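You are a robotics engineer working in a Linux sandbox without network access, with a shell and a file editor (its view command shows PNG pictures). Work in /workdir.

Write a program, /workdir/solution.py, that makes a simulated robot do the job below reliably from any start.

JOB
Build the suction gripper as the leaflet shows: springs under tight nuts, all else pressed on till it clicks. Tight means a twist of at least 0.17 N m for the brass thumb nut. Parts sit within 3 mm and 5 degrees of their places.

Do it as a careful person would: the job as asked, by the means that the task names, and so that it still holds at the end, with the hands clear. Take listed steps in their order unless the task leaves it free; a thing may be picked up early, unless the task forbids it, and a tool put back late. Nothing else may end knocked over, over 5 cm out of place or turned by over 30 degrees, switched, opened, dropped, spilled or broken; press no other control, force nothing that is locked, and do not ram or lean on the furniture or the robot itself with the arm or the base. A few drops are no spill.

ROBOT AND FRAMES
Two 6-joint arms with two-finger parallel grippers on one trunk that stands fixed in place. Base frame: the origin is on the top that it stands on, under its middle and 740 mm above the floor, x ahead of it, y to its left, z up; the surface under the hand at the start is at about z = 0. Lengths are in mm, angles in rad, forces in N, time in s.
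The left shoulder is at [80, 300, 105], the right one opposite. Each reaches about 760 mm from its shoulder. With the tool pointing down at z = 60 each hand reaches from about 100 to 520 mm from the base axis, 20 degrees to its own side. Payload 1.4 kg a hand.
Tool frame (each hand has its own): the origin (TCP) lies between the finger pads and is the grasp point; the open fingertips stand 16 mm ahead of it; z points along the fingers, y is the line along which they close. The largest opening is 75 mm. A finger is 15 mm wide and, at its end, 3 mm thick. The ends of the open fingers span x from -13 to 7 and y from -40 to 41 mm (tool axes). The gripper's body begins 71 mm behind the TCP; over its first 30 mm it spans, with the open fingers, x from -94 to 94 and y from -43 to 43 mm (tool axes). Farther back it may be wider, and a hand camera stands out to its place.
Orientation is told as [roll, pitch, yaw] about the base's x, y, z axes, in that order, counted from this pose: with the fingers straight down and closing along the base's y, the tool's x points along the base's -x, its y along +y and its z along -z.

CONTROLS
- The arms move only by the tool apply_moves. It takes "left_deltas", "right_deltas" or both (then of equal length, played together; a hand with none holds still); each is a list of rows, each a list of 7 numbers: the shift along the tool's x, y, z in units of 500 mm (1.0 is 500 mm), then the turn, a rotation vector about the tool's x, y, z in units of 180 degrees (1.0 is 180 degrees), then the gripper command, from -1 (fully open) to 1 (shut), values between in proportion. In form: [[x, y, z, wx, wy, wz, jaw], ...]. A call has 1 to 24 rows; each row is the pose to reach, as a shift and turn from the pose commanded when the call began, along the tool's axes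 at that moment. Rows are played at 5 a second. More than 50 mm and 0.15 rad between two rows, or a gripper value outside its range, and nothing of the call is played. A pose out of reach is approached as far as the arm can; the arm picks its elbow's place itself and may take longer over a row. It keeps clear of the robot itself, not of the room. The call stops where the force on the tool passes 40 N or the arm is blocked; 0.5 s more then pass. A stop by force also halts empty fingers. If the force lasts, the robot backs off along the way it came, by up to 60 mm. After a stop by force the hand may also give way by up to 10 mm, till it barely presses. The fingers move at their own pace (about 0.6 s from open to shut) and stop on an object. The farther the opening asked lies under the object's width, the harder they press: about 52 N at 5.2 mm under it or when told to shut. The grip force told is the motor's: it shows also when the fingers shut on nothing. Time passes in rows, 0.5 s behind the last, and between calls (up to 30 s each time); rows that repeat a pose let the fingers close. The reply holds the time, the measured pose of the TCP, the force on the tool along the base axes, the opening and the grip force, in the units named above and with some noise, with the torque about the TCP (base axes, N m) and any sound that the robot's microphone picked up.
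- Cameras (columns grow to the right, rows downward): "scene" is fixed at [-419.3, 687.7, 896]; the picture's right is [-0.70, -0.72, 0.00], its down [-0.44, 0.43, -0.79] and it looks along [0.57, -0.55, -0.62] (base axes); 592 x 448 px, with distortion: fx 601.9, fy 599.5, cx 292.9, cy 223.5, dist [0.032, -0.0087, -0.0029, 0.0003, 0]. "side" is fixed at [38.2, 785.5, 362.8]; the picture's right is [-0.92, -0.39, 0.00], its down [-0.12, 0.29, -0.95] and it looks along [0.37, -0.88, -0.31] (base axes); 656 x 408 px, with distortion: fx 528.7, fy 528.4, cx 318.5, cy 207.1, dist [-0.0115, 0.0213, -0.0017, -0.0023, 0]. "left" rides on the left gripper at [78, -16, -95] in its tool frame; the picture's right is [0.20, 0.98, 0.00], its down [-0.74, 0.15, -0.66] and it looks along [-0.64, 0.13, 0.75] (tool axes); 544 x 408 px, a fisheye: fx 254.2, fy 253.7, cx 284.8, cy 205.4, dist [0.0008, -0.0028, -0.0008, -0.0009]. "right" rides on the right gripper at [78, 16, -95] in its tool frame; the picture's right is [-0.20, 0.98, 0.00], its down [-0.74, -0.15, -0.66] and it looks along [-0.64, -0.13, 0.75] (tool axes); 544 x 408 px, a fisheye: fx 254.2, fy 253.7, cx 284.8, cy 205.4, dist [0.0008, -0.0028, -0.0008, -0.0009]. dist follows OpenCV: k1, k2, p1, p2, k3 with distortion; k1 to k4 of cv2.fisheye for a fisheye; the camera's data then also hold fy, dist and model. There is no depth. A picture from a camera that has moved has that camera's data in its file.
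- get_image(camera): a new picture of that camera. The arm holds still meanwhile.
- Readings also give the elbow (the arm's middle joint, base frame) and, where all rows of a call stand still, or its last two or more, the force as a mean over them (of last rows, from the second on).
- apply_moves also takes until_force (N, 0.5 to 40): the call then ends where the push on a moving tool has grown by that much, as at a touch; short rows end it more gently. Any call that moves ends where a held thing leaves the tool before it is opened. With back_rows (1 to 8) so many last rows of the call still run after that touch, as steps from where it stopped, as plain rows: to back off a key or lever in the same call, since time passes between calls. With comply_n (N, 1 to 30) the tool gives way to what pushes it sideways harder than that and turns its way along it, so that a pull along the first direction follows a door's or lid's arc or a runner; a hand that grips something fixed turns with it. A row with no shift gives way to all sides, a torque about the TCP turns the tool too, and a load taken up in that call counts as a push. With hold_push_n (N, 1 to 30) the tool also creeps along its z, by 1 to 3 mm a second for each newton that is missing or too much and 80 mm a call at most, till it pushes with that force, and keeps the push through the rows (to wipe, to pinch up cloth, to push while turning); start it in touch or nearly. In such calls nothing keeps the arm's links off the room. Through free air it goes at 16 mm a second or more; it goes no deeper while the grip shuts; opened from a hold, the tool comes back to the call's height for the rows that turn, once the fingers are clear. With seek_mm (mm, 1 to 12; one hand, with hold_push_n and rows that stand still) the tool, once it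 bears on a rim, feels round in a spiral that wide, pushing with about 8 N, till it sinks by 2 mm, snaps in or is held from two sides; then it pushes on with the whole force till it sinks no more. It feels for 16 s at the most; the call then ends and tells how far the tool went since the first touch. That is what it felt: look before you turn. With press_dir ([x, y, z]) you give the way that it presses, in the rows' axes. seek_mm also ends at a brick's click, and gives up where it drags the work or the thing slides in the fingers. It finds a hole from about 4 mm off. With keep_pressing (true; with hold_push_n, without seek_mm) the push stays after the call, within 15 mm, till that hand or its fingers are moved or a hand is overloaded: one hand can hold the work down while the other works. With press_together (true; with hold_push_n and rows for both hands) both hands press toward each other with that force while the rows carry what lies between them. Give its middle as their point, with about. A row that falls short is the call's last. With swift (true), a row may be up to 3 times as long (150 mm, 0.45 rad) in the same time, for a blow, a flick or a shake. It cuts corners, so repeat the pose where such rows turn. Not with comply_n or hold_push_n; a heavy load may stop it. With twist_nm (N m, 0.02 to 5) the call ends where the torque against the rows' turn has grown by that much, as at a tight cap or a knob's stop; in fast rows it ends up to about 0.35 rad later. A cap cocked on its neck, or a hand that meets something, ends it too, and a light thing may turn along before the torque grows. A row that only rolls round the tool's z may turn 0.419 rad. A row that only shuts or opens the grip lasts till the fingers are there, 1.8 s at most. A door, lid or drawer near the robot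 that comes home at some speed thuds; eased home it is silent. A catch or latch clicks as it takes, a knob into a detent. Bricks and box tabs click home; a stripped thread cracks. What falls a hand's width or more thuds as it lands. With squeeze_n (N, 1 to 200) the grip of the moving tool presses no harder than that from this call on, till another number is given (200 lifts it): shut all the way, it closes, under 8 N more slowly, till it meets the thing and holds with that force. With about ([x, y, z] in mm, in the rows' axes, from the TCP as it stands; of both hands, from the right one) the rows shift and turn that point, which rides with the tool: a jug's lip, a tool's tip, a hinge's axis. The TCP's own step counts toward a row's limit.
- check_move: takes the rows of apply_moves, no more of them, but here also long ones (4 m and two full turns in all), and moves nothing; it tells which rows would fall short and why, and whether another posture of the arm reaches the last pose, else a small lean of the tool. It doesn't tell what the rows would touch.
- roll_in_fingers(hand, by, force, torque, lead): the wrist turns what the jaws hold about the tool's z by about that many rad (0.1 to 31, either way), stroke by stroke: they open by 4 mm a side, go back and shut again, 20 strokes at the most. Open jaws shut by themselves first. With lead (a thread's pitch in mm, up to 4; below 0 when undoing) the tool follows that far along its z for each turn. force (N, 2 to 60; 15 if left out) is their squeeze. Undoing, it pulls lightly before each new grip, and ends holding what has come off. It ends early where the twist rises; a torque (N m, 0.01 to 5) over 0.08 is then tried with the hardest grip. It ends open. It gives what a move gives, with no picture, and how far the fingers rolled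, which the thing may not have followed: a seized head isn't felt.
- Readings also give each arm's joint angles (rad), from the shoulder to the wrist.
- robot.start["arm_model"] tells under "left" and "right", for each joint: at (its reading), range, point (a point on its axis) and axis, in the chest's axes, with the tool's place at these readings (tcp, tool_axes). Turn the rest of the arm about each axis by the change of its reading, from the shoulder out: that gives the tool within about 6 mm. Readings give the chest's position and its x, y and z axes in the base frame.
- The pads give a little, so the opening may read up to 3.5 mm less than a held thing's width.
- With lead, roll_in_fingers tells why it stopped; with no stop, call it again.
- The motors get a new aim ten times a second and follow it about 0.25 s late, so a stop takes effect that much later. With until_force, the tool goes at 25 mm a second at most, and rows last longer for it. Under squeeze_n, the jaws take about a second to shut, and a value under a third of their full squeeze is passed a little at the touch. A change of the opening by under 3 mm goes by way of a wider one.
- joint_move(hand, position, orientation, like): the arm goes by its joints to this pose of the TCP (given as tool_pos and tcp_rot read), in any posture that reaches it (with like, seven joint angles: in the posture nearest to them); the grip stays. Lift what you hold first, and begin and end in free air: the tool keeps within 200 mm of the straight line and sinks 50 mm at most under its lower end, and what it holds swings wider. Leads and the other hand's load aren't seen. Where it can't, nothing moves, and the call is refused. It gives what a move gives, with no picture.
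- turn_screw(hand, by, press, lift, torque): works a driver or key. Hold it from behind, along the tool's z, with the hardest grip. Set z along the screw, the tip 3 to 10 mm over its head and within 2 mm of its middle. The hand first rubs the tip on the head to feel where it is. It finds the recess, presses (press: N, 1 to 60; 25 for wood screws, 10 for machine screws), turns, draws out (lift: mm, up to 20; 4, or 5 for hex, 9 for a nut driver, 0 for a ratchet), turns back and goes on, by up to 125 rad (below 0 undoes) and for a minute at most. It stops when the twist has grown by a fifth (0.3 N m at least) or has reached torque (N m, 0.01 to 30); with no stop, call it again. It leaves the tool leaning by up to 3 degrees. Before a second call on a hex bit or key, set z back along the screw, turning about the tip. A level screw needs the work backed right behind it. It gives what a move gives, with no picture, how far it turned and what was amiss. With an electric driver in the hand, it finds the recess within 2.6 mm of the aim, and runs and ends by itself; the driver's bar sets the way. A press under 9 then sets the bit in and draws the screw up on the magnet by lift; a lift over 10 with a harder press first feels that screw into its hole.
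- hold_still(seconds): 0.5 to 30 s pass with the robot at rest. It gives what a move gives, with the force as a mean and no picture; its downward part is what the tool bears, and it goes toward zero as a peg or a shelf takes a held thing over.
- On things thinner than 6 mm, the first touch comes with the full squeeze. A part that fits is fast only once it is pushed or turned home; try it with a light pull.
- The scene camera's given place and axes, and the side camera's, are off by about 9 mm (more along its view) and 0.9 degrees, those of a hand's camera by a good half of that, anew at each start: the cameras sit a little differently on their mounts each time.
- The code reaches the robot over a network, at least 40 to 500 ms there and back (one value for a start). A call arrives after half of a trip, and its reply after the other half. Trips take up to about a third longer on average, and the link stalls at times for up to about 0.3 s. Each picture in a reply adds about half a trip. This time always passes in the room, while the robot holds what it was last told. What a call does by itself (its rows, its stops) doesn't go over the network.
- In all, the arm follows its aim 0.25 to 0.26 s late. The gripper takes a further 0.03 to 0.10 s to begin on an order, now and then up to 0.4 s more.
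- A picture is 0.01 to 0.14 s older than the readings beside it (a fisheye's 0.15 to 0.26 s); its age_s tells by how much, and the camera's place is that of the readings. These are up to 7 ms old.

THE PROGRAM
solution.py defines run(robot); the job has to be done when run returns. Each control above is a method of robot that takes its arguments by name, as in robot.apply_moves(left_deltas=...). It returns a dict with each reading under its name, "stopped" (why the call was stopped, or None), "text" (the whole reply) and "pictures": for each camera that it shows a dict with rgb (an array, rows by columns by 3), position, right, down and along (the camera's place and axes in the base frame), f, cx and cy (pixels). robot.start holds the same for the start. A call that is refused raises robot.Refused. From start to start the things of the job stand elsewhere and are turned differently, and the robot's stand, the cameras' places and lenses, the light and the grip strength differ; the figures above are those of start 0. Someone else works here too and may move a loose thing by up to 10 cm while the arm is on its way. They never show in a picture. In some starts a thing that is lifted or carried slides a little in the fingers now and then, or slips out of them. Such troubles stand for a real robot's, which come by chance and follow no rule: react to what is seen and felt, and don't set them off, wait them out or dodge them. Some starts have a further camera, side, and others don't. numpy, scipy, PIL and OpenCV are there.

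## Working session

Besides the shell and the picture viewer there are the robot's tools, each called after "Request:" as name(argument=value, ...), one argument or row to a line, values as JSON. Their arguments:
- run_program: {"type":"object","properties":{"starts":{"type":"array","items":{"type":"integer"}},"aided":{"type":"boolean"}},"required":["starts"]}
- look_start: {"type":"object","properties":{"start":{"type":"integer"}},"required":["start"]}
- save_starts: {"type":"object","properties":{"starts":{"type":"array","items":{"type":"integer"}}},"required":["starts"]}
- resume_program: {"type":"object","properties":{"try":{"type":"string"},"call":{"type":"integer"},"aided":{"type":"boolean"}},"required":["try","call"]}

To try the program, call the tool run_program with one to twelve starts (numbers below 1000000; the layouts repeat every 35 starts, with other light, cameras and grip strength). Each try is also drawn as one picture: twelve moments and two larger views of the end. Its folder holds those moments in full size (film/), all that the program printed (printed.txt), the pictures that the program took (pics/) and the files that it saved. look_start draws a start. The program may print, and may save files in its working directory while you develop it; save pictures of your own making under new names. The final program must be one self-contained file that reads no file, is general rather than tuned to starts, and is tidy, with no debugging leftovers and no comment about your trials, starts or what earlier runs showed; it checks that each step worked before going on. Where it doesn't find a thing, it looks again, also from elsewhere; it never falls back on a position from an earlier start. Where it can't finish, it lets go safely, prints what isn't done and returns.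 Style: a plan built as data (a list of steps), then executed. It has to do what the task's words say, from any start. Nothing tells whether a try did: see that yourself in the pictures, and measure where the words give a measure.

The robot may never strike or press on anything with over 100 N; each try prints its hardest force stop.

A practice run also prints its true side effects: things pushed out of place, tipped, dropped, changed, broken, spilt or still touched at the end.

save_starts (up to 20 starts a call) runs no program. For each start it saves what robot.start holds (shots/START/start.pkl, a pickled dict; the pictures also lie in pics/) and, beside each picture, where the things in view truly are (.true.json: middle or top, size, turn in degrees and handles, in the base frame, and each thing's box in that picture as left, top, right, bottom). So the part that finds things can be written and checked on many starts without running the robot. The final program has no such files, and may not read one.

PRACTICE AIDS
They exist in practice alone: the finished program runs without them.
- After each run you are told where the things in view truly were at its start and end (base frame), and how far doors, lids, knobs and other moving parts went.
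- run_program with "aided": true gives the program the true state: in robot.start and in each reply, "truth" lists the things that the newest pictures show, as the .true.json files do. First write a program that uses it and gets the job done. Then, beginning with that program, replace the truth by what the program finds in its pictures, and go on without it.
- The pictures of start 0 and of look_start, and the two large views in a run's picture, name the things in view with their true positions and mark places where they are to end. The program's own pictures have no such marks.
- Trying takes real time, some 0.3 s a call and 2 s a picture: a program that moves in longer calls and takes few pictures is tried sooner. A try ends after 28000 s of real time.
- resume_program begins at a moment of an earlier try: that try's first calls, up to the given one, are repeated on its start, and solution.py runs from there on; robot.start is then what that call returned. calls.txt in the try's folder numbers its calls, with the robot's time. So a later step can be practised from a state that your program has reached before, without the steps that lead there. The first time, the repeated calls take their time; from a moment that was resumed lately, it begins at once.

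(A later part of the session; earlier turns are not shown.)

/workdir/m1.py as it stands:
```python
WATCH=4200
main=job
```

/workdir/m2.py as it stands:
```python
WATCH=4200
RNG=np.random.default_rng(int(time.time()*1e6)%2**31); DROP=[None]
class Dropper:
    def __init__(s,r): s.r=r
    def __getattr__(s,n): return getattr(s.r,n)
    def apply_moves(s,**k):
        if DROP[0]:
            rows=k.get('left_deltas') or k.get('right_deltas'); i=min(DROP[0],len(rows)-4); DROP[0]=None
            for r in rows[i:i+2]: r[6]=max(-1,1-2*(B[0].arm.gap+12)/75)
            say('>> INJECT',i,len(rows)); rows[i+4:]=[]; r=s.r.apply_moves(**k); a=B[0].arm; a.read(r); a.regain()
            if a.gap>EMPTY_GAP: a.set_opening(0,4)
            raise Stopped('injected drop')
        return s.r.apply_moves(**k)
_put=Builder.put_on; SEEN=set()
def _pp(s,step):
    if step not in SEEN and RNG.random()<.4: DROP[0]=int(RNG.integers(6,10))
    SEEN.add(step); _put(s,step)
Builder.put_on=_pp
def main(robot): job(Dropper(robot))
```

```bash
cd /workdir && cat src/g_work.py
```

```text
# ---------------------------------------------------------------- where to look from

# Heading towards the middle of the bench, distance from the arm's base, height.
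SURVEY = ((-0.15, 380, 180), (0.45, 380, 180), (1.0, 380, 180), (1.15, 190, 175), (0.1, 190, 175),
          (-0.95, 190, 175), (-0.7, 380, 180))
FAR_SURVEY = ((-0.9, 445, 165), (-0.4, 445, 165), (0.1, 445, 165), (0.6, 445, 165), (1.0, 445, 165),
              (1.35, 230, 175, 1.2), (-1.5, 250, 175))
PARKED = (-0.7, 250, 175)
# Forward and sideways of the plate's middle, height, spin.
OVER_PLATE = ((-10, 30, 165, -1.2), (20, -40, 165, -0.4), (-60, 30, 165, 0), (30, 20, 165, 0.4), (-10, -30, 165, 1.2))
BESIDE_PLATE = ((0, -125), (85, -55), (85, 55), (0, 125), (-85, 55), (-85, -55))


def lookout(side, inward, far, height, spin_inward=0.0):
    outward = rz(-side * inward)
    return shoulder(side) * (1, 1, 0) + outward @ (far, 0, height), outward @ attitude(-side * spin_inward, 0)


def overlook(side, target, ahead, aside, height, spin):
    """A pose over a place, as far as the arm reaches."""
    p = target + rz(heading(side, target)) @ (ahead, aside, 0)
    return lookout(side, -side * heading(side, p), np.clip(distance(side, p), 180, 460), height, -side * spin)


def circle(side, target, bench):
    """Poses that show a place from several sides, each as low as there is room for."""
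    for spin in (-1.6, -0.8, 0, 0.8, 1.6):
        for height in (85, 110, 135, 155, 175):
            p, R = overlook(side, target, -40 * np.cos(spin), -40 * np.sin(spin), height, spin)
            points = hand_points(FULL_GAP, side) @ R.T + p
            if min(bench.gaps(points, bench.posts()).min() - 18, bench.leaflet_gaps(points).min()) > 0:
                yield p, R
                break


# ---------------------------------------------------------------- the work

class Builder:
    ATTEMPTS = 14
    DIP = 1.3    # a part that sinks this far may have found its pin

    def __init__(self, robot):
        self.calibration = Calibration({1: read_mount(robot.start, "left"), -1: read_mount(robot.start, "right")})
        self.bench = Bench(self.calibration)
        self.sounds = Counter()
        self.arms = [Arm(robot, side, self.calibration, self.sounds) for side in (1, -1)]
        self.planner = Planner(self.bench, self.arms)
        self.arm = None     # the one at work
        self.held = None    # the part in its fingers
        self.grip = None    # that part's pose in the tool's frame
        self.goal = None    # the pose that it is being taken to
        self.snaps = 0      # how many clicks were heard before it was brought to its pin

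    # ------------------------------------------------------------ moving

    def use(self, arm):
        """Changes arms. The one that has waited may have lost its aim when the other was stopped."""
        if self.arm is not arm:
            if self.arm:
                self.travel(lookout(self.arm.side, *PARKED))
            if arm:
                arm.regain()
            self.arm = arm

    def safe_height(self):
        return max(self.bench.top + (46 if self.held else 30), 145)

    def travel(self, pose):
        self.arm.travel(pose, self.safe_height())

    def rise(self):
        self.arm.glide(raised(self.arm.pose, max(self.safe_height() - self.arm.pose[0][2], 0)), 15)

    # ------------------------------------------------------------ looking

    def placed(self, view):
        view.prepare(self.calibration.mount(view.side))
        view.camera = self.calibration.camera(view)
        return view

    def take_in(self, view):
        """Places a picture's camera, correcting the calibration by the fittings in view."""
        screens = [(self.held.kind.solids, chain(self.arm.pose, self.grip))] if self.held else []
        self.calibration.observe(self.placed(view).behind(screens), self.bench.fittings())
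        view.camera = self.calibration.camera(view)
        return view

    def look(self):
        return self.take_in(self.arm.look())

    def pictures(self, arm, poses):
        """Takes a picture from each of some poses, or from as near to it as the arm gets."""
        self.use(arm)
        for pose in poses:
            arm.opening = FULL_GAP
            with suppress(Stopped):
                self.travel(pose)
            yield arm.look()

    def look_from(self, arm, poses):
        return [self.take_in(view) for view in self.pictures(arm, poses)]

    def over_plate(self, arm):
        return [overlook(arm.side, self.calibration.on_plate((0, 0, 0))[0], *place) for place in OVER_PLATE]

    def survey(self):
        """Finds the cameras' mounts, the plate, the arms' errors and the loose parts."""
        views = []
        for arm in self.arms:
            own = list(self.pictures(arm, [lookout(arm.side, *place) for place in SURVEY]))
            self.calibration.set_mount(arm.side, *fit_mount(own, self.calibration.mounts[arm.side]))
            views += own
        self.find_plate(views)
        for arm in reversed(self.arms):
            views += map(self.placed, self.pictures(arm, self.over_plate(arm)))
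            self.calibrate([view for view in views if view.side == arm.side])
        self.bench.update([self.placed(view) for view in views])

    def find_plate(self, views):
        """Finds the plate's rough place, in some pictures or else in further ones."""
        for far, inward, arm in product((300, 400), (0.7, 0.2, 1.0, 0.45), self.arms):
            if self.calibration.lock_on(map(self.placed, views)):
                return
            views = self.pictures(arm, [lookout(arm.side, inward, far, 165)])
        raise Trouble("the gripper plate was not found")

    def calibrate(self, views):
        """Takes in an arm's first pictures, beginning with the one that shows the plate best."""
        best = self.calibration.lock_on(views)
        if not best:
            raise Trouble("the plate could not be made out in a hand camera's pictures")
        for view in sorted(views, key=lambda view: norm(view.q - best.q)):
            self.take_in(view)

    def round_about(self, place):
        """The arm and the poses to see a place from several sides."""
        arm = min(self.arms, key=lambda arm: distance(arm.side, place) - 60 * (arm is self.arm))
        return arm, circle(arm.side, place, self.bench)

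    def tours(self):
        """Arms and their poses that between them show the whole table, beginning under the hand."""
        arms = sorted(self.arms, key=lambda arm: arm is not self.arm)
        yield self.round_about(self.arm.pose[0])
        for arm in arms:
            yield arm, [lookout(arm.side, *place) for place in SURVEY]
        for arm in reversed(arms):
            yield arm, self.over_plate(arm)
        for arm in arms:
            yield arm, [lookout(arm.side, *place) for place in FAR_SURVEY]
        for at in BESIDE_PLATE:
            yield self.round_about(self.calibration.on_plate((*at, 0))[0])

    def confirm(self, kind):
        """Takes a closer look at the parts of a kind that have only been glimpsed. Returns how many are loose."""
        for look_again in (True, True, True, False):
            for glimpsed in [part for part in self.bench.loose(kind) if not part.sure]:
                self.bench.forget(glimpsed)
                if look_again:
                    self.bench.update(self.look_from(*self.round_about(glimpsed.middle)))
                    for part in self.bench.loose(kind):
                        part.sure |= norm((part.middle - glimpsed.middle)[:2]) < 50
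        return len(self.bench.loose(kind))

    def look_for(self, kind, wanted, tours):
        """Goes on tours until so many loose parts of a kind are known. Tells whether they are."""
        for arm, poses in tours:
            if self.confirm(kind) >= wanted or kind not in self.bench.missing():
                return True
            self.bench.update(self.look_from(arm, poses))
        return self.confirm(kind) >= wanted

    def search(self, kind):
        """Looks round for a part of a kind that has just gone missing, or for any if none is known."""
        bench, wanted, first = self.bench, 1, self.tours()
        if kind in bench.mislaid:
            wanted, first = 1 + sum(part.sure for part in bench.loose(kind)), [next(first)]
        if not self.look_for(kind, wanted, first):
            bench.upset.setdefault(kind, UP)
            self.look_for(kind, wanted, self.tours())
        if not self.look_for(kind, 1, self.tours()):
            raise Trouble(f"no {kind.name} was found")
        bench.mislaid.discard(kind)

    def is_seen(self, part, views):
        """Whether one of some pictures shows a part at its pose."""
        for view in views:
            fit = view.behind(self.bench.in_front(part, view)).spot(part.kind, part.pose, 8)[1]
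            if fit.visible > 0.4 and fit.support > 0.45:
                return True
        return False

    def all_round(self, part):
        """Pictures of a part, from here and then, as far as they are asked for, from other sides."""
        yield self.look()
        for view in self.pictures(self.arm, circle(self.arm.side, part.middle, self.bench)):
            yield self.take_in(view)

    # ------------------------------------------------------------ picking up and setting down

    def approach(self, carry):
        """Brings the open fingers round a part, correcting its place by two looks on the way."""
        arm, part = carry.arm, carry.part
        grasp = chain(invert(part.pose), carry.grasp)
        self.use(arm)
        arm.opening = carry.opening
        self.travel(raised(carry.grasp, 58))
        self.bench.update([self.look()])
        if part not in self.bench.parts:
            raise Trouble(f"the {part.kind.name} is no longer where it was")
        if self.planner.cost(arm, chain(part.pose, grasp), carry.opening, self.bench.posts(part), 0) == np.inf:
            raise Trouble(f"there is less room round the {part.kind.name} than it seemed")
        fingertips = carry.grasp[0] + FINGER_END * carry.grasp[1][:, 2]
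        arm.settle(raised(chain(part.pose, grasp), part.top - fingertips[2] + 7), 2.5)
        view = self.look().behind(self.bench.screens(part.level))
        pose, fit = locate(view.up_close(), part, 12)
        if fit.visible > 0.5 and fit.support < 0.35 and locate(view, part, 12)[1].support < 0.5:
            self.bench.forget(part)
            raise Trouble(f"the {part.kind.name} does not show between the fingers")
        if fit.support > 0.45:
            part.pose = pose
        arm.settle(chain(part.pose, grasp), 1.8, 6)

    def pick(self, carry):
        arm, part = carry.arm, carry.part
        self.planner.failed.append(carry.grasp)
        self.approach(carry)
        arm.set_opening(0, 5, squeeze_n=part.kind.squeeze)
        grip, width = centred(chain(invert(arm.pose), part.pose), part.kind)
        if not width - 7 < arm.gap < width + (3 if carry.final else 11):
            self.bench.lose(part, part.pose[1][:, 2])
            self.bench.mirages += [part.middle] * (arm.gap < 3)
            raise Trouble(f"the fingers closed to {arm.gap} mm on the {part.kind.name}")
        self.planner.failed.pop()
        self.held, self.grip, self.goal = part, grip, carry.goal
        self.grip = first_grip(self.look().behind(self.bench.screens(part.level)).up_close(), part.kind, grip)
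        p, R = arm.pose
        arm.glide((p + 30 * UP + self.bench.off_plate(part), R), 10)

    def check_held(self):
        if self.arm.gap < EMPTY_GAP:
            raise Trouble(f"the {self.held.kind.name} has slipped out of the fingers")

    def check_grip(self, slight=0.1):
        """Checks that the part is still between the fingers, and where."""
        self.check_held()
        self.grip = later_grip(self.look().up_close(), self.held.kind, self.grip, slight)

    def release(self, width=0):
        """Relaxes the arm and opens the fingers, if they are shut, round what they hold or a given width."""
        arm, self.held = self.arm, None
        if arm.opening == 0:
            with suppress(Stopped):
                arm.play([arm.q])
            arm.set_opening(min(max(arm.gap, width) + 15, FULL_GAP))

    def landing(self):
        """The tool's pose that rests the held part at its goal, as nearly so as the hand can lean."""
        kind, (p, R) = self.held.kind, self.goal
        place = (*(p + R[:, 2] * kind.height / 2)[:2], p[2] + (np.vstack(kind.solids) @ R[2]).min())
        tool = R @ self.grip[1].T
        lean = np.arctan2(-tool[2, 0], -tool[2, 2])
        tool = tool @ ry(lean - np.clip(lean, LEAN_BACK, max(Planner.LEANS)))
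        return chain(resting(kind, np.array(place), tool @ self.grip[1]), invert(self.grip))

    def set_down(self):
        part = self.held
        self.travel(raised(self.landing(), 25))
        self.check_grip()
        self.arm.glide(raised(self.landing(), -3), 6)
        self.release()
        self.bench.upset[part.kind] = self.goal[1][:, 2]
        if not part.upright:
            self.bench.forget(part)
        part.pose, part.seen_from = self.goal, Part.seen_from
        part.relays += 1

    # ------------------------------------------------------------ putting parts on

    def holding(self, height, offset=(0, 0)):
        """The tool's pose that has the held part at some height over its goal."""
        return chain((self.goal[0] + (*offset, height), self.goal[1]), invert(self.grip))

    def off(self):
        """Where the held part is, counted from its goal."""
        return chain(self.arm.pose, self.grip)[0] - self.goal[0]

    def take_aim(self, step, slight):
        """Looks at the held part over its pin. Returns by how much that changes where it is thought to be."""
        before, attitude_before = self.off(), self.grip[1]
        self.check_grip(slight)
        self.goal = self.calibration.on_plate(step.seat)[0], self.goal[1]
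        pinch = chain(invert(self.grip), (FINGER_END * UP, UPRIGHT))[0][2]
        if abs(pinch - step.kind.pinch - 1) > 6.5 or norm(turn_of(attitude_before.T @ self.grip[1])) > 0.05:
            raise Trouble(f"the {step.kind.name} has shifted in the fingers")
        return (self.off() - before)[:2]

    def push(self, first, last, wiggle=0.0):
        """Presses the held part down with a growing force, wiggling it to help it over an edge."""
        off = self.off()
        q = self.arm.joints(self.holding(off[2] - 1, off[:2]))
        forces = [wiggle * np.sin(k * np.pi / 3) * rz(self.arm.reply["t"] + 0.26 * k)[:, 0] - force * UP
                  for k, force in enumerate(np.linspace(first, last, 13 if wiggle else 3))]
        self.arm.play([q + self.arm.strain(q, self.grip[0], force) for force in forces + forces[-1:] * 2])
        self.check_held()

    def has_sunk(self, landed, depth):
        """Whether the held part has gone down by some depth since it landed, and not by sliding off its pin."""
        off = self.off()
        astray = norm((off - landed)[:2]) > 2.8 and norm(off[:2]) > 3.5
        return off[2] < landed[2] - depth and not astray

    def press(self, step, landed):
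        """Presses the held part on, the harder the farther it sinks. Tells whether it has clicked."""
        for depth, forces in ((self.DIP, (9, 15)), (2.5, (10, 18, 3.0)), (6.0, (18, 26))):
            if self.sounds["snap"] == self.snaps and self.has_sunk(landed, depth):
                self.push(*forces)
        return self.sounds["snap"] > self.snaps

    def lower(self, step, landed):
        """Slides the held part down its stud, past the shoulder under the tip. Tells whether it is on."""
        past = TIP.height + 3.5
        for depth in (self.DIP, 4, 5, 5):
            if self.has_sunk(landed, depth) and not self.has_sunk(landed, past):
                self.push(3, 9, 3.5)
        is_on = self.has_sunk(landed, 5)
        if self.has_sunk(landed, past):
            self.arm.glide(self.holding(THREAD_LENGTH if step.kind is NUT else 2, self.off()[:2]), 7)
        return is_on

    def dab(self, step, go_on):
        """Dabs the held part around the top of its pin until go_on, which takes it from there, succeeds."""
        arm, rests, bias, doubtful = self.arm, [], np.zeros(2), False
        self.travel(self.holding(step.pin + 16))
        for count in range(26):
            if count % 6 == 0 or doubtful:
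                if count:
                    arm.glide(self.holding(step.pin + 16, self.off()[:2]), 8)
                change = self.take_aim(step, 0.1 if count > 5 else 0.2)
                rests = [rest + (*change, 0) for rest in rests]
            # Where it has rested lower than elsewhere, it may have been in the hole's mouth.
            top = max([step.pin] + [rest[2] for rest in rests])
            offset = likeliest_offset([rest[:2] for rest in rests if rest[2] > top - self.DIP])
            arm.follow([arm.joints(self.holding(top + height, offset - bias)) for height in (7, 7, 4, 1.5, -1)])
            landed = np.r_[self.off()[:2], top]
            bias += 0.3 * (landed[:2] - offset)
            self.push(3, 9, 2.2)
            if go_on(step, landed):
                return
            height = self.off()[2]
            rests.append(landed if height < top - self.DIP else np.r_[landed[:2], height])
            doubtful = height < top - 4
        raise Trouble(f"the {step.kind.name} did not go over its pin")

    def put_on(self, step):
        """Leaves the held part on its pin. One that slips out right over it may be on, too."""
        part, self.snaps = self.held, self.sounds["snap"]
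        try:
            self.dab(step, self.press if step.fastening == "click" else self.lower)
        except Trouble:
            if self.sounds["snap"] == self.snaps and (self.arm.gap > EMPTY_GAP or norm(self.off()[:2]) > 5):
                raise
        part.pose, part.seat = self.goal, step.seat
        self.release()

    # ------------------------------------------------------------ making parts fast

    def check_spring(self, spring):
        """Makes sure that a spring has slid down. One that is perched on its stud is to be taken again."""
        perched = Part(SPRING, raised(spring.pose, STUD_TOP - TIP.height - PLATE_TOP))
        for view in self.all_round(spring):
            if self.is_seen(spring, [view]):
                return
            if self.is_seen(perched, [view]):
                self.bench.parts.append(perched)
                break
        self.bench.lose(spring)
        raise Trouble("the spring is not down on its stud")

    def bears_twist(self, pose, margin):
        """Grips a nut afresh and twists it. Tells whether it is tight, with a margin for the wrist's friction."""
        arm = self.arm
        self.release(NUT.width + 5)
        arm.settle(pose, 1.5)
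        arm.set_opening(0, 5, squeeze_n=50)
        q = arm.q
        for twist in (0.75, 1.0, 1.25, 1.5):
            arm.play([q + arm.strain(q, PAD, 0 * UP, twist)] * 3)
            if arm.twist > TIGHT + margin:
                return arm.gap > NUT.width - 7
        return False

    def screw(self, nut):
        """Turns a nut down, stroke by stroke, until it is tight."""
        arm, poses = self.planner.stroke(nut)
        self.use(arm)
        arm.opening = NUT.width + 20
        self.travel(raised(poses[0], 30))
        self.look()
        arm.glide(poses[0], 10)
        stroke = np.array([arm.joints(pose) for pose in poses])
        whole_turn, margin = 2 * np.pi * THREAD_LENGTH / THREAD_PITCH, 0.14
        for _ in range(int(2 * whole_turn / abs(stroke[0, 5] - stroke[-1, 5]))):
            try:
                arm.opening = 0
                arm.follow([*[arm.q] * 3, *stroke[1:]], 3, -2 * UP, swift=True, squeeze_n=32, twist_nm=TIGHT)
                stiff = arm.twist > TIGHT or arm.gap < EMPTY_GAP
            except Stopped:
                stiff = True
            if stiff and self.bears_twist(poses[len(poses) // 2], margin):
                self.release()
                return
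            # Weak fingers slip on a tight nut before they reach the full margin.
            margin = max(margin - 0.02, 0.07) if stiff else 0.14
            if arm.gap < EMPTY_GAP:
                self.bench.lose(nut)
                raise Trouble("the nut is not on its stud")
            arm.opening = NUT.width + 20
            arm.follow([arm.q, arm.q, *stroke[norm(stroke - arm.q, axis=1).argmin()::-1]], 1, swift=True)
        raise Trouble("the nut did not come tight")

    def press_home(self, part):
        arm, pose, opening = self.planner.top_press(part)
        self.use(arm)
        self.travel(raised(pose, 50))
        if not self.is_seen(part, self.all_round(part)):
            self.bench.lose(part)
            raise Trouble(f"the {part.kind.name} has come off")
        arm.opening = opening
        self.travel(raised(pose, 25))
        arm.settle(raised(pose, 14), 1.5)
        arm.glide(pose, 5)
        arm.play([arm.q + arm.strain(arm.q, PAD, -force * UP) for force in (8, 14, 20, 24, 24, 24)])
        self.rise()

    def check_clicks(self, near):
        """Every pressed part must have clicked once more than it has popped. If not, presses on one after another."""
        pressed = [part for part in self.bench.parts if part.seat and part.kind not in (SPRING, NUT)]
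        suspects = sorted(pressed, key=lambda part: (norm(np.subtract(part.seat, near)[:2]), part.seat[2]))
        while self.sounds["snap"] - self.sounds["pop"] < len(pressed):
            if not suspects:
                raise Trouble("a pressed part has not clicked home")
            self.press_home(suspects.pop(0))

    # ------------------------------------------------------------ working off the plan

    def fetch(self, step):
        """Takes a part to a step's seat, or to where it can be taken there from."""
        carry = self.planner.choose(step)
        self.pick(carry)
        if carry.final:
            self.put_on(step)
        else:
            self.set_down()
        self.rise()

    def make_fast(self, step, part):
        if step.fastening == "slide":
            self.check_spring(part)
        if step.fastening == "screw":
            self.screw(part)
            self.rise()
        self.check_clicks(step.seat)
        part.fast = True

    def recover(self):
        """Gets the hand free and clear after trouble."""
        part = self.held
        for _ in range(3):
            if self.held and self.arm.gap > EMPTY_GAP:
                self.goal = self.planner.refuge(self.arm, part, self.grip, self.goal[1])
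                with suppress(Trouble):
                    self.set_down()
        if part:
            self.bench.lose(part, 0 * UP if self.held else self.goal[1][:, 2])
        for action in (self.release, self.rise):
            with suppress(Trouble):
                action()

    def undone(self, steps):
        return [step for step in steps if not (self.bench.at(step.seat) and self.bench.at(step.seat).fast)]

    def work_off(self, steps):
        """Always works on the first step that is not done, and gives up on one that has had its attempts."""
        attempts = Counter()
        while self.undone(steps):
            step = self.undone(steps)[0]
            attempts[step] += 1
            if attempts[step] > self.ATTEMPTS:
                raise Trouble(f"the {step} would not go on")
            part = self.bench.at(step.seat)
            if not part:
                self.search(step.kind)
            try:
                if part:
                    self.make_fast(step, part)
                else:
                    self.fetch(step)
            except Trouble as trouble:
                print(f"Trying again, as {trouble}.")
                self.recover()


def run(robot):
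    builder = Builder(robot)
    steps = leaflet_steps(builder.bench)
    try:
        builder.survey()
        steps = leaflet_steps(builder.bench)
        builder.work_off(steps)
        print("The gripper is built.")
    except Trouble as trouble:
        print(f"Giving up, as {trouble}.")
        for step in builder.undone(steps):
            print(f"Not done: the {step}.")
    with suppress(Trouble):
        builder.use(None)
```

```bash
cd /workdir && cat src/d_arm.py
```

```text
# ---------------------------------------------------------------- moving an arm

PAD = np.array([-1.5, 0.0, 10.0])


class Arm:
    """One arm. Its joints trail their aims by friction, so each aim is set ahead by that much."""
    STIFFNESS = np.array([80, 80, 80, 10, 10, 10])    # N m / rad

    def __init__(self, robot, side, calibration, sounds):
        self.robot, self.side, self.calibration, self.sounds = robot, side, calibration, sounds
        self.name = "left" if side > 0 else "right"
        self.opening = FULL_GAP
        self.friction = np.ones(6)
        self.slack = np.zeros(6)
        self.aim = self.q = inverse(read_pose(robot.start, self.name), side)
        self.read(robot.start)

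    def read(self, reply):
        self.reply, before = reply, self.q
        self.q = inverse(read_pose(reply, self.name), self.side)
        self.gap = reply[self.name + "_finger_gap"]
        self.force = np.array(reply[self.name + "_contact_force"])
        self.twist = reply[self.name + "_moment"][2]
        lag, drift = self.aim - self.q, (self.q - before) / Calibration.BACKLASH
        self.slack = np.where(abs(lag) > 0.004, np.sign(lag), np.clip(self.slack + drift, -1, 1))
        self.listen(reply)

    def listen(self, reply):
        for line in reply["text"].split("\n"):
            if line.startswith("heard:"):
                self.sounds.update(line.replace(",", " ").split()[1:])

    @property
    def pose(self):
        return self.calibration.tool(self.side, self.q, self.slack)

    def lag(self, q, way):
        """How far joints that turn these ways (1, -1 or 0) trail their aims."""
        reach = distance(self.side, forward(q, self.side)[0])
        usual = np.where(way > 0, (6, 4 + 0.043 * reach, 17, 20, 15, 11), (6, 0.075 * reach, 20, 22, 15, 11))
        return way * self.friction * usual / 1000

    def joints(self, pose, rounds=3):
        return self.calibration.joints(self.side, pose, self.slack, rounds)

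    def eased(self, pose):
        """The joints for a pose, tipped outward as far as it takes to reach it; close to the base, about the wrist."""
        outward, across, _ = rz(heading(self.side, pose[0])).T
        lever = np.interp(distance(self.side, pose[0]), (140, 175), (HAND, 0))
        for tip in np.arange(0, 1.3, 0.04):
            tipped = pose[0] + tip * lever * outward, turn(-tip * across) @ pose[1]
            q = self.joints(tipped, 1)
            if q[3] < JOINT_MAX[3] - 0.045 and q[2] > JOINT_MIN[2] + 0.1:
                break
        return np.clip(self.joints(tipped), JOINT_MIN + 0.03, JOINT_MAX - 0.03)

    def play(self, aims, **options):
        """Sends joint aims as rows, with more rows between those that lie too far apart."""
        steps, pace = [self.aim], 3.2 if options.get("swift") else 1
        for aim in np.clip(aims, JOINT_MIN + 0.012, JOINT_MAX - 0.012):
            a, b = forward(steps[-1], self.side), forward(aim, self.side)
            count = int(max(norm(a[0] - b[0]) / 42, norm(turn_of(a[1].T @ b[1])) / 0.135) / pace) + 1
            steps += list(np.linspace(steps[-1], aim, count + 1)[1:])
        for first in range(1, len(steps), 24):
            batch, back = steps[first:first + 24], invert(forward(self.aim, self.side))
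            moves = [chain(back, forward(aim, self.side)) for aim in batch]
            rows = [[*(p / 500).tolist(), *(turn_of(R) / np.pi).tolist(), 1 - 2 * self.opening / FULL_GAP] for p, R in moves]
            try:
                reply = self.robot.apply_moves(**{self.name + "_deltas": rows}, **options)
            except self.robot.Refused as refusal:
                raise Trouble(f"a move of the {self.name} arm was refused: {refusal}") from refusal
            self.aim = batch[-1]
            self.read(reply)
            if self.reply["stopped"] or "out of reach" in self.reply["text"]:
                why = self.reply["stopped"] or "a pose was out of reach"
                self.regain()
                raise Stopped(f"the {self.name} arm was stopped: {why}")

    def regain(self):
        """Gives the arm a known aim again after a call that has changed it."""
        self.aim = np.clip(self.q, JOINT_MIN + 0.03, JOINT_MAX - 0.03)
        p, R = forward(self.aim, self.side)
        angles = Rotation.from_matrix(R @ DOWN).as_euler("xyz")
        with suppress(self.robot.Refused):
            self.read(self.robot.joint_move(hand=self.name, position=p.tolist(), orientation=angles.tolist(),
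                                            like=self.reply[self.name + "_joint angles"]))

    def follow(self, path, rest=1, load=None, **options):
        """Goes through joint readings, pushing with a load if one is given. Returns how each joint last turned."""
        aims, last, way = [], self.q, np.zeros(6)
        for q in path:
            moving = abs(q - last) > 0.002
            way, last = np.where(moving, np.sign(q - last), way), np.where(moving, q, last)
            play = Calibration.BACKLASH * (way - self.slack) * abs(way)
            aims.append(last + play + self.lag(q, way) + (0 if load is None else self.strain(q, PAD, load)))
        self.play(aims + aims[-1:] * rest, **options)
        return way

    def strain(self, q, point, force, twist=0.0):
        """How far beyond q the aims must lie for a point of the tool's frame to push, and to twist clockwise."""
        def work(x):
            p, R = forward(x, self.side)
            return (p + R @ point) @ force / 1000 - turn_of(R @ forward(q, self.side)[1].T)[2] * twist

        return slope(work, q)[1] / self.STIFFNESS

    def line(self, start, end, step=33.0):
        """Joint readings along a straight line, bent where it would pass close by the arm's base."""
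        turns = [turn_of(rz(-heading(self.side, p)) @ R @ DOWN) for p, R in (start, end)]
        nearest = min(220, distance(self.side, start[0]), distance(self.side, end[0]))
        sweep = heading(self.side, end[0]) - heading(self.side, start[0])
        count = int(max(norm(end[0] - start[0]) / step, norm(turns[1] - turns[0] + sweep * UP) / 0.115)) + 1
        path = []
        for share in np.arange(1, count + 1) / count:
            p = start[0] + share * (end[0] - start[0])
            outward = rz(heading(self.side, p))
            p = p + outward[:, 0] * max(nearest - distance(self.side, p), 0)
            path.append(self.eased((p, outward @ turn(turns[0] + share * (turns[1] - turns[0])) @ DOWN)))
        return path

    def glide(self, pose, step=25.0):
        self.follow(self.line(self.pose, pose, step))

    def travel(self, pose, height):
        """Goes up to a height, across, and down to a pose."""
        start = self.pose
        up, over = (raised(end, max(height - end[0][2], 0)) for end in (start, pose))
        path = []
        for a, b, step in ((start, up, 22), (up, over, 36), (over, pose, 25)):
            if norm(a[0] - b[0]) > 2 or not np.allclose(a[1], b[1]):
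                path += self.line(a, b, step)
                path += path[-1:]
        way = self.follow(path or [self.q])
        usual = self.lag(self.q, way)
        self.friction *= 1 + 0.1 * np.clip((self.aim - self.q - usual) * usual / (usual ** 2 + 0.006 ** 2), -0.5, 0.5)

    def settle(self, pose, within, step=25.0):
        """Glides to a pose and corrects what is left."""
        for _ in range(4):
            self.glide(pose, step)
            left = norm(self.pose[0] - pose[0])
            if left < within:
                return
            if left > 15:
                raise Trouble(f"something is in the way of the {self.name} arm")

    def set_opening(self, opening, rows=2, **options):
        self.opening = opening
        self.play([self.aim] * rows, **options)

    def look(self):
        reply = self.robot.get_image(camera=self.name)
        self.listen(reply)
        return View(reply["pictures"][self.name], self.side, self.q, self.slack, self.gap)


def read_pose(reply, name):
    return np.array(reply[name + "_tool_pos"]), Rotation.from_euler("xyz", reply[name + "_tcp_rot"]).as_matrix() @ DOWN


def read_mount(reply, name):
    """Where a hand's camera is said to sit, in the tool's frame."""
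    picture = reply["pictures"][name]
    axes = Rotation.from_matrix(np.array([picture["right"], picture["down"], picture["along"]]).T).as_matrix()
    return chain(invert(read_pose(reply, name)), (np.array(picture["position"]), axes))
```

```bash
cd /workdir && cat src/c_vis.py | sed -n 1,250p
```

```text
# ---------------------------------------------------------------- pictures

@dataclass
class Fit:
    """The outcome of fitting an outline to a picture."""
    values: np.ndarray
    spread: np.ndarray    # covariance of the values
    support: float        # share of the visible outline that lies on an edge
    visible: float        # share of the outline that is in view


class View:
    """A hand camera's picture, with the arm's state at that time."""

    def __init__(self, picture, side, q, slack, gap):
        self.side, self.q, self.slack, self.gap = side, q, slack, gap
        self.rgb = picture["rgb"]
        self.focal = np.array([picture["f"], picture["fy"]])
        self.centre = np.array([picture["cx"], picture["cy"]])
        self.bulge = np.r_[np.array(picture["dist"])[3::-1], 1.0]
        self.camera = self.mount = self.hidden = self.balanced = None
        self.maps, self.close = {}, False

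    def lens(self, points):
        """Pixels of points in the camera's frame."""
        r = np.hypot(points[..., 0], points[..., 1]) + 1e-9
        angle = np.arctan2(r, points[..., 2])
        bent = angle * np.polyval(self.bulge, np.minimum(angle, 1.3) ** 2)
        return points[..., :2] * (bent / r)[..., None] * self.focal + self.centre

    def pixel(self, points):
        return self.lens((np.asarray(points, float) - self.camera[0]) @ self.camera[1])

    def ground(self, pixels, height):
        """Where the rays through pixels meet a level plane."""
        m = (np.asarray(pixels, float) - self.centre) / self.focal
        bent = np.hypot(m[..., 0], m[..., 1]) + 1e-9
        angle = bent
        for _ in range(4):
            angle = bent / np.polyval(self.bulge, np.minimum(angle, 1.3) ** 2)
        ray = np.concatenate([m * (np.sin(angle) / bent)[..., None], np.cos(angle)[..., None]], -1)
        ray = ray @ self.camera[1].T
        return self.camera[0] + ray * ((height - self.camera[0][2]) / np.minimum(ray[..., 2], -1e-3))[..., None]

    def paint(self, mask, solids, pose):
        """Fills in the silhouette of solids whose pose is given in the camera's frame."""
        for solid in solids:
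            rim = self.outline([solid], pose, 6)[1]
            cv2.fillPoly(mask, [np.round(rim * 8).astype(np.int32)], 1, shift=3)
        return mask

    def prepare(self, mount):
        """Masks the hand and the lens's rim, and takes the table's colour as white."""
        self.mount = mount
        rows, columns = np.indices(self.rgb.shape[:2])
        mask = (np.hypot(columns - columns.mean(), rows - rows.mean()) > 0.485 * columns.shape[1]).astype(np.uint8)
        body = block(96, 110, -110, -60) + (-42, 0, 0)
        self.paint(mask, finger_solids(self.gap, 1) + finger_solids(self.gap, -1) + [body], invert(mount))
        self.hidden = cv2.dilate(mask, np.ones((5, 5), np.uint8)) > 0
        rgb = self.rgb.astype(np.float32)
        sample = rgb[:240:4, ::4][~self.hidden[:240:4, ::4]]
        sample = sample[sample.max(1) >= min(70, np.median(sample))] + 1
        tint = sample / sample.mean(1, keepdims=True)
        warm = tint[:, 0] - tint[:, 2]
        low, high = np.percentile(warm, (50, 85))
        self.balanced = rgb / np.median(tint[(warm >= low) & (warm <= high)], 0)

    def behind(self, things):
        """The same view without what lies behind some (solids, pose) pairs."""
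        mask = np.zeros(self.hidden.shape, np.uint8)
        for solids, pose in things:
            pose = chain(invert(self.camera), pose)
            self.paint(mask, [solid for solid in solids if (solid @ pose[1][2] + pose[0][2]).min() > 5], pose)
        view = copy(self)
        view.hidden = self.hidden | (cv2.dilate(mask, np.ones((3, 3), np.uint8)) > 0)
        return view

    def up_close(self):
        """The same view for a part in the hand's shadow, which shows by the light that it takes away."""
        view = copy(self)
        view.maps, view.close = {}, True
        return view

    def shows(self, pixels):
        u, v = np.round(pixels).astype(int).T
        rows, columns = self.hidden.shape
        inside = (u >= 3) & (u < columns - 3) & (v >= 3) & (v < rows - 3)
        return inside & ~self.hidden[np.clip(v, 0, rows - 1), np.clip(u, 0, columns - 1)]

    def has_table_round(self, part):
        """Whether a part's surroundings have the table's tint; the floor is bluer."""
        ring = self.pixel(part.middle + lathe((part.kind.radius + 22, 0)))
        ring = ring[self.shows(ring)]
        if len(ring) < 4:
            return False
        red, _, blue = (sample(channel, ring) for channel in cv2.split(self.balanced))
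        return np.median((blue - red) / (blue + 15)) < 0.075

    def colour(self, name):
        """Two maps of a colour: its amount, which mixes linearly at edges, and its share of the brightness."""
        if name not in self.maps:
            r, g, b = cv2.split(cv2.GaussianBlur(self.balanced, (0, 0), 0.7))
            bright = np.maximum(np.maximum(r, g), b)
            if name == "hole":
                self.maps[name] = -bright, -0.7 * np.log(bright + 10)
            elif name == "glint":
                amount = bright - without_glints(bright)
                self.maps[name] = amount, amount / (bright + 15)
            elif self.close:
                left = without_glints({"red": g, "green": r, "blue": r, "yellow": b, "dark": bright}[name])
                self.maps[name] = -left, -0.35 * np.log(left + 15)
            elif name == "dark":
                bright = without_glints(bright)
                around = cv2.morphologyEx(bright, cv2.MORPH_CLOSE, np.ones((45, 45), np.uint8))
                self.maps[name] = -bright, (around - bright) / (around + 15) - 0.15
            else:
                amount = {"red": 1.5 * r - 2.25 * g + 0.75 * b, "green": g - r,
                          "blue": np.minimum(b - r, 2 * (b - g)), "yellow": np.minimum(r - b, 2 * (g - b))}[name]
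                self.maps[name] = amount, amount / (bright + 15)
        return self.maps[name]

    def blobs(self, colour):
        """The pixels at the hearts of a colour's patches, and the patches' half widths there."""
        mask = ((self.colour(colour)[1] > 0.2) & ~self.hidden).astype(np.uint8)
        cv2.drawContours(mask, cv2.findContours(mask, cv2.RETR_EXTERNAL, cv2.CHAIN_APPROX_SIMPLE)[0], -1, 1, -1)
        depth = cv2.GaussianBlur(cv2.distanceTransform(mask, cv2.DIST_L2, 5), (0, 0), 1.5)
        peaks = (depth == cv2.dilate(depth, np.ones((11, 11), np.uint8))) & (depth > 1.3)
        pixels = cv2.connectedComponentsWithStats(peaks.astype(np.uint8))[3][1:]
        return pixels, depth[tuple(np.round(pixels).astype(int).T[::-1])] + 1

    def outline(self, solids, pose, spacing=1.5):
        """The silhouette of solids posed in the camera's frame: own points, pixels, outward normals."""
        middle = pose[0] + pose[1] @ np.vstack(solids).mean(0)
        along = middle / norm(middle)
        right = np.array([along[2], 0, -along[0]]) / np.hypot(along[0], along[2])
        axes = np.array([right, np.cross(along, right), along]).T

        def flat(points):
            g = (points @ pose[1].T + pose[0]) @ axes
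            return g[:, :2] / np.maximum(g[:, 2:], 1.0) * self.focal[0]

        hulls = []
        for solid in solids:
            order = cv2.convexHull(flat(solid).astype(np.float32), returnPoints=False)[:, 0]
            corners = solid[np.r_[order, order[0]]]
            hulls.append((corners, flat(corners)))
        points, tangents = [], []
        for corners, hull in hulls:
            sides = np.diff(hull, axis=0)
            lengths = np.hypot(*sides.T)
            ends = np.r_[0, np.cumsum(lengths)]
            count = int(np.clip(ends[-1] / spacing, 12, 400))
            run = (np.arange(count) + 0.5) * ends[-1] / count
            i = np.searchsorted(ends, run) - 1
            tangent = corners[i + 1] - corners[i]
            point = corners[i] + tangent * ((run - ends[i]) / lengths[i])[:, None]
            outside = flat(point) + 0.3 * sides[i, ::-1] * (1, -1) / lengths[i, None]
            free = np.ones(count, bool)
            for _, other in hulls:
                if other is not hull:
                    e, d = np.diff(other, axis=0), outside[:, None] - other[:-1]
                    free &= ~(e[:, 0] * d[..., 1] > e[:, 1] * d[..., 0]).all(1)
            points.append(point[free])
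            tangents.append(tangent[free])
        points, tangents = np.vstack(points), np.vstack(tangents)
        pixels = self.lens(points @ pose[1].T + pose[0])
        step = self.lens((points + 1e-3 * tangents) @ pose[1].T + pose[0]) - pixels
        return points, pixels, step[:, ::-1] * (1, -1) / (norm(step, axis=1, keepdims=True) + 1e-12)

    def telling(self, kind, points):
        """Which points of a thing's outline show in its colour's maps."""
        return self.close | (points[:, 2] <= kind.coloured)

    def search(self, kind, pose, reach):
        """The shift, within reach pixels, that lays a thing's outline best on its colour's edges."""
        points, pixels, normals = self.outline(kind.solids, pose, 3)
        steps = np.arange(-int(reach), int(reach) + 1)
        shifts = np.stack(np.meshgrid(steps, steps), -1).reshape(-1, 2)
        shifts = shifts[np.hypot(*shifts.T) <= reach]
        share = self.colour(kind.colour)[1]
        spots = pixels + shifts[:, None]
        contrast = sample(share, spots - 1.5 * normals) - sample(share, spots + 1.5 * normals)
        contrast *= self.shows(spots.reshape(-1, 2)).reshape(contrast.shape) & self.telling(kind, points)
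        return shifts[np.tanh(contrast / 0.25).sum(1).argmax()]

    def fit(self, kind, posed, values, prior):
        """Fits the values of posed(values), a pose in the camera's frame; prior is their spread about zero."""
        amount, share = self.colour(kind.colour)
        # One more value: by how many pixels blur and shading swell the outline.
        values, weight = np.r_[values, 0.0], np.diag(1 / np.r_[prior, 0.4] ** 2)
        for reach in (3, 2, 1.5):
            points, pixels, normals = self.outline(kind.solids, posed(values[:-1]))
            pixels = pixels + (values[-1] - 0.35) * normals
            visible = self.shows(pixels).mean()
            seen = self.shows(pixels) & self.telling(kind, points)
            if seen.sum() < 8:
                return Fit(values[:-1], np.linalg.inv(weight)[:-1, :-1], 0.0, 0.0)
            points, pixels, normals = points[seen], pixels[seen], normals[seen]

            def across(v):
                p, R = posed(v[:-1])
                return (self.lens(points @ R.T + p) * normals).sum(1) + v[-1]

            miss, sharp = find_edges(amount, pixels, normals, reach)
            edge = pixels + miss[:, None] * normals
            clear = (sharp > 0) & (sample(share, edge - 1.5 * normals) - sample(share, edge + 1.5 * normals) > 0.1)
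            trust = clear / (1 + (3 * miss / reach) ** 2) * min(1, 40 / len(miss))
            J = slope(across, values)[1]
            spread = np.linalg.inv(J.T @ (J * trust[:, None]) + weight)
            step = spread @ (J.T @ (trust * miss) - weight @ values)
            values = values + step
        return Fit(values[:-1], spread[:-1, :-1], np.mean(clear & (abs(miss - J @ step) < 0.9)), visible)

    def spot(self, kind, pose, reach):
        """Finds a thing near its expected pose: the pixel of its middle and the fit."""
        p, R = chain(invert(self.camera), pose)
        middle = p + R[:, 2] * kind.height / 2
        sideways = np.linalg.pinv(slope(self.lens, middle)[1])
        fit = self.fit(kind, lambda v: (p + sideways @ v[:2], R @ rz(v[2])), (*self.search(kind, (p, R), reach), 0),
                       (50, 50, 0.3 if kind is KEY and reach > 14 else 1e-4))
        return self.lens(middle + sideways @ fit.values[:2]), fit

    def marked(self, kind, pose):
        """Above zero if the coils, hole or port that should face the camera show, below zero if they do not."""
        p, R = pose
        if kind is SPRING:
            coils = self.pixel(p + lathe(*((5, z) for z in range(4, 23))) @ R.T)
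            glints = np.average(sample(self.colour("glint")[1], coils), weights=self.shows(coils) + 1e-9)
            return min(glints / 0.018 - 1.2, 0.3)
        for colour, height, way in kind.marks:
            centre = p + height * R[:, 2]
            facing = way * R[:, 2] @ (self.camera[0] - centre) / norm(self.camera[0] - centre)
            inner, outer = (self.pixel(centre + lathe((radius, 0)) @ R.T) for radius in (2.6, 5.8))
            if facing > (0.4 if colour == "hole" else 0.0) and self.shows(outer).all():
                share = self.colour(colour)[1]
                contrast = sample(share, inner) - sample(share, outer) * (colour == "hole")
                return np.tanh((contrast.mean() - 0.08) / 0.3)
        return 0.0


def without_glints(image):
    return cv2.morphologyEx(image, cv2.MORPH_OPEN, cv2.getStructuringElement(cv2.MORPH_ELLIPSE, (5, 5)))


def sample(image, pixels):
    spots = np.asarray(pixels, np.float32)
    rows = spots.reshape(len(spots), -1, 2)
    return cv2.remap(image, rows, None, cv2.INTER_LINEAR, borderMode=cv2.BORDER_REPLICATE).reshape(spots.shape[:-1])
```

```bash
cd /workdir && cat sh1.sh mk.sh; wc -l m1.py m2.py; grep -n "Trying\|Giving" runs/032_start36/out.txt | head -8 | cut -c1-200; grep -n "Trying\|Giving" runs/032_start158/out.txt | cut -c1-200
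```

```text
f=$1; n=$(grep -n "$2" $f | sed -n ${3:-1}p | cut -d: -f1); a=$(head -$n $f | grep -n ">> fetch" | tail -1 | cut -d: -f1); sed -n "${a},$((n+${4:-0}))p" $f | grep -v "SETTLE" | sed 's/lag \[[^]]*\] //; s/ M \[[^]]*\]//' | cut -c1-140
cat src/*.py devplates.py devhead.py dev.py "$@" > solution.py; python3 -m py_compile solution.py
  2 m1.py
 19 m2.py
 21 total
257:>> report Trying again, as the spring does not show between the fingers.
424:>> report Trying again, as the brass thumb nut is no longer where it was.
626:>> report Trying again, as the left arm was stopped: stopped in row 13 (left hand): the held thing left the tool; the commanded pose is now the measured one.
721:>> report Trying again, as no brass thumb nut within reach.
792:>> report Trying again, as no brass thumb nut within reach.
819:>> report Trying again, as no brass thumb nut within reach.
846:>> report Trying again, as no brass thumb nut within reach.
873:>> report Trying again, as no brass thumb nut within reach.
90:>> report Trying again, as the blanking cap does not show between the fingers.
239:>> report Trying again, as the left arm was stopped: stopped in row 2 (left hand): the force on the tool passed its limit at 40 N (the readings are from after the stop); the commanded pose is now 
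721:>> report Trying again, as the left arm was stopped: stopped in row 5 (left hand): the held thing left the tool; the commanded pose is now the measured one.
```

```bash
cd /workdir && sed -n 205,262p runs/032_start158/out.txt | sed 's/lag \[[^]]*\] //' | cut -c1-170
```

```text
SETTLE 6.2 approach
look 44 approach 0 [ 0. -0.  0.]
   follow5 l 278.9 p [492.7 113.3  20.8] F [ 2.9 -1.1  0.1] M [0.0, 0.05, -0.01] gap 38.7 0.1  
SETTLE 4.9 approach
   follow2 l 280.1 p [493.2 113.1  20.9] F [ 2.2 -0.8 -0.3] M [0.03, 0.05, -0.03] gap 38.7 0.1  
SETTLE 4.4 approach
   follow2 l 281.2 p [493.3 113.1  21.1] F [ 1.8 -0.3  0. ] M [0.0, 0.03, 0.0] gap 38.7 0.1  
SETTLE 4.2 approach
   follow2 l 282.4 p [494.1 112.7  22.6] F [ 2.6 -1.  -0.4] M [0.05, 0.02, 0.01] gap 38.7 0.2  
SETTLE 2.5 approach
   set_op5 l 285.3 p [494.4 112.5  23.2] F [ 1.8 -0.5 -0.7] M [0.02, 0.04, 0.01] gap 17.3 20.3  
look 45 pick 0 [ 0. -0.  0.]
   follow5 l 287.4 p [496.4 111.3  55.7] F [-3.7  1.6 -1.5] M [-0.04, -0.07, -0.05] gap 17.3 19.6  
>> put_on silencer at (0, 24) on the plate 303s cpu 23
   follow17 l 292.0 p [334.7  76.3 116. ] F [ 2.4 -1.4  0.1] M [0.05, 0.05, 0.05] gap 17.3 19.2  
look 46 check_grip 6 [-0.62 -0.13 -0.  ]
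grip silencer [ 0.66  0.   24.67] tilt 0.8 true-est [ 0.02 -0.88 -0.37] tilt 1 yaw 132.0
   follow6 l 294.4 p [334.8  77.7 107.2] F [ 0.7 -1.9  2.2] M [0.02, 0.04, 0.05] gap 17.3 19.4  
   push15 l 298.2 p [334.6  77.7 106.3] F [ 1.3 -1.5  9.4] M [-0.04, -0.06, -0.03] gap 17.3 19.0  
push (3, 9, 2.2) from [-2.31  1.35  8.57] off [-2.48  1.4   7.72]
   follow6 l 300.1 p [336.9  75.7 106.7] F [-0.3  0.1  2.3] M [0.03, 0.0, -0.02] gap 17.3 19.0  
   push15 l 303.9 p [336.6  76.1  98.9] F [-0.2  1.3  3.5] M [-0.06, -0.03, -0.02] gap 17.3 19.7  ['heard: snap']
push (3, 9, 2.2) from [-0.22 -0.64  8.1 ] off [-0.69 -0.12  0.21]
   releas1 l 304.8 p [336.7  76.   98.9] F [ 0.5 -0.9  1. ] M [-0.09, -0.04, 0.01] gap 17.3 19.5  
   set_op2 l 306.1 p [336.8  75.9  99. ] F [ 0.5 -0.4  0.2] M [0.05, 0.0, 0.0] gap 32.5 0.1  
   follow5 l 307.9 p [336.6  75.2 145.3] F [-1.1  1.8 -1.2] M [-0.03, 0.0, -0.01] gap 32.5 0.1  
DONE silencer at (0, 24) on the plate {'snap': 4}
>> fetch box probe at (0, -38) on the plate 325s cpu 23
carry left box probe [327.99 -68.     0.  ] cost 4.4 lean 0.10 29 [337.98  13.32  50.  ] True
>> pick 333s cpu 30
   follow14 l 318.8 p [327.  -71.1  91. ] F [-0.3 -0.4  1.3] M [0.02, -0.01, 0.03] gap 29.4 0.2  
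look 47 approach 3 [-0.07  1.37  0.28]
   before regain l 320.6 p [323.9 -63.5  66.9] F [0.4 0.  0.2] M [0.0, -0.03, 0.01] gap 29.4 0.0 stopped in row 2 (left hand): the force on the tool passed its limit at 4
   regain l 321.6 p [324.  -63.6  67.1] F [-1.3  1.1 -0.9] M [-0.02, 0.01, -0.01] gap 29.4 0.0  ['stops so far: 1, the hardest at 40 N']
>> report Trying again, as the left arm was stopped: stopped in row 2 (left hand): the force on the tool passed its limit at 40 N (the readings are from after the stop); 
>> recover 340s cpu 31
   follow7 l 323.8 p [323.3 -62.  146. ] F [ 1.6 -2.4  0.7] M [0.0, 0.03, -0.02] gap 29.4 0.0  ['stops so far: 1, the hardest at 40 N']
>> fetch box probe at (0, -38) on the plate 342s cpu 31
carry right box probe [327.99 -68.     0.  ] cost 5.5 lean -0.30 29 [337.97  13.25  50.  ] True
>> pick 350s cpu 38
   follow22 l 339.1 p [251.7 461.7 174. ] F [-1.  -0.8 -1.6] M [-0.01, -0.03, 0.0] gap 29.4 0.1  ['stops so far: 1, the hardest at 40 N']
   before regain r 224.3 p [ 250.3 -462.   174.9] F [-1.3  1.3 -1.2] M [-0.06, 0.0, -0.03] gap 32.1 0.0  
   regain r 340.0 p [ 252.2 -463.4  176.4] F [-0.6 -0.6  0.2] M [0.01, 0.01, -0.02] gap 32.1 0.1  ['stops so far: 1, the hardest at 40 N']
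   follow18 r 344.4 p [328.9 -75.   92.1] F [0.7 0.5 1.3] M [-0.03, 0.03, 0.03] gap 29.0 0.0  ['stops so far: 1, the hardest at 40 N']
look 48 approach 3 [ 0.24 -0.39 -0.55]
   follow2 r 345.9 p [327.1 -81.1  75.4] F [0.4 0.  1.3] M [-0.04, -0.01, 0.01] gap 29.0 0.1  ['stops so far: 1, the hardest at 40 N']
SETTLE 1.6 approach
look 49 approach 2 [-0.19  0.   -0.14]
   follow9 r 349.0 p [329.8 -75.2  33.2] F [0.1 0.  0.8] M [-0.01, 0.04, 0.04] gap 29.0 0.1  ['stops so far: 1, the hardest at 40 N']
SETTLE 1.8 approach
   follow2 r 350.2 p [329.6 -75.2  32.7] F [0.8 0.3 0.2] M [-0.02, 0.03, -0.08] gap 29.0 0.1  ['stops so far: 1, the hardest at 40 N']
SETTLE 1.4 approach
   set_op5 r 352.3 p [329.3 -74.8  33. ] F [ 0.8 -1.1  3. ] M [-0.03, 0.02, -0.01] gap 16.6 32.2  ['stops so far: 1, the hardest at 40 N']
look 50 pick 1 [-0.   -0.56  0.11]
   follow5 r 354.5 p [328.2 -83.7  61.9] F [-0.4 -0.6 -1. ] M [0.0, -0.05, 0.0] gap 16.6 32.3  ['stops so far: 1, the hardest at 40 N']
>> put_on box probe at (0, -38) on the plate 366s cpu 39
   follow17 r 359.1 p [344.7   7.1 112.6] F [2.5 1.4 0.4] M [0.02, 0.06, 0.02] gap 16.6 31.6  ['stops so far: 1, the hardest at 40 N']
look 51 check_grip 5 [ 1.2  -0.43 -0.22]
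```

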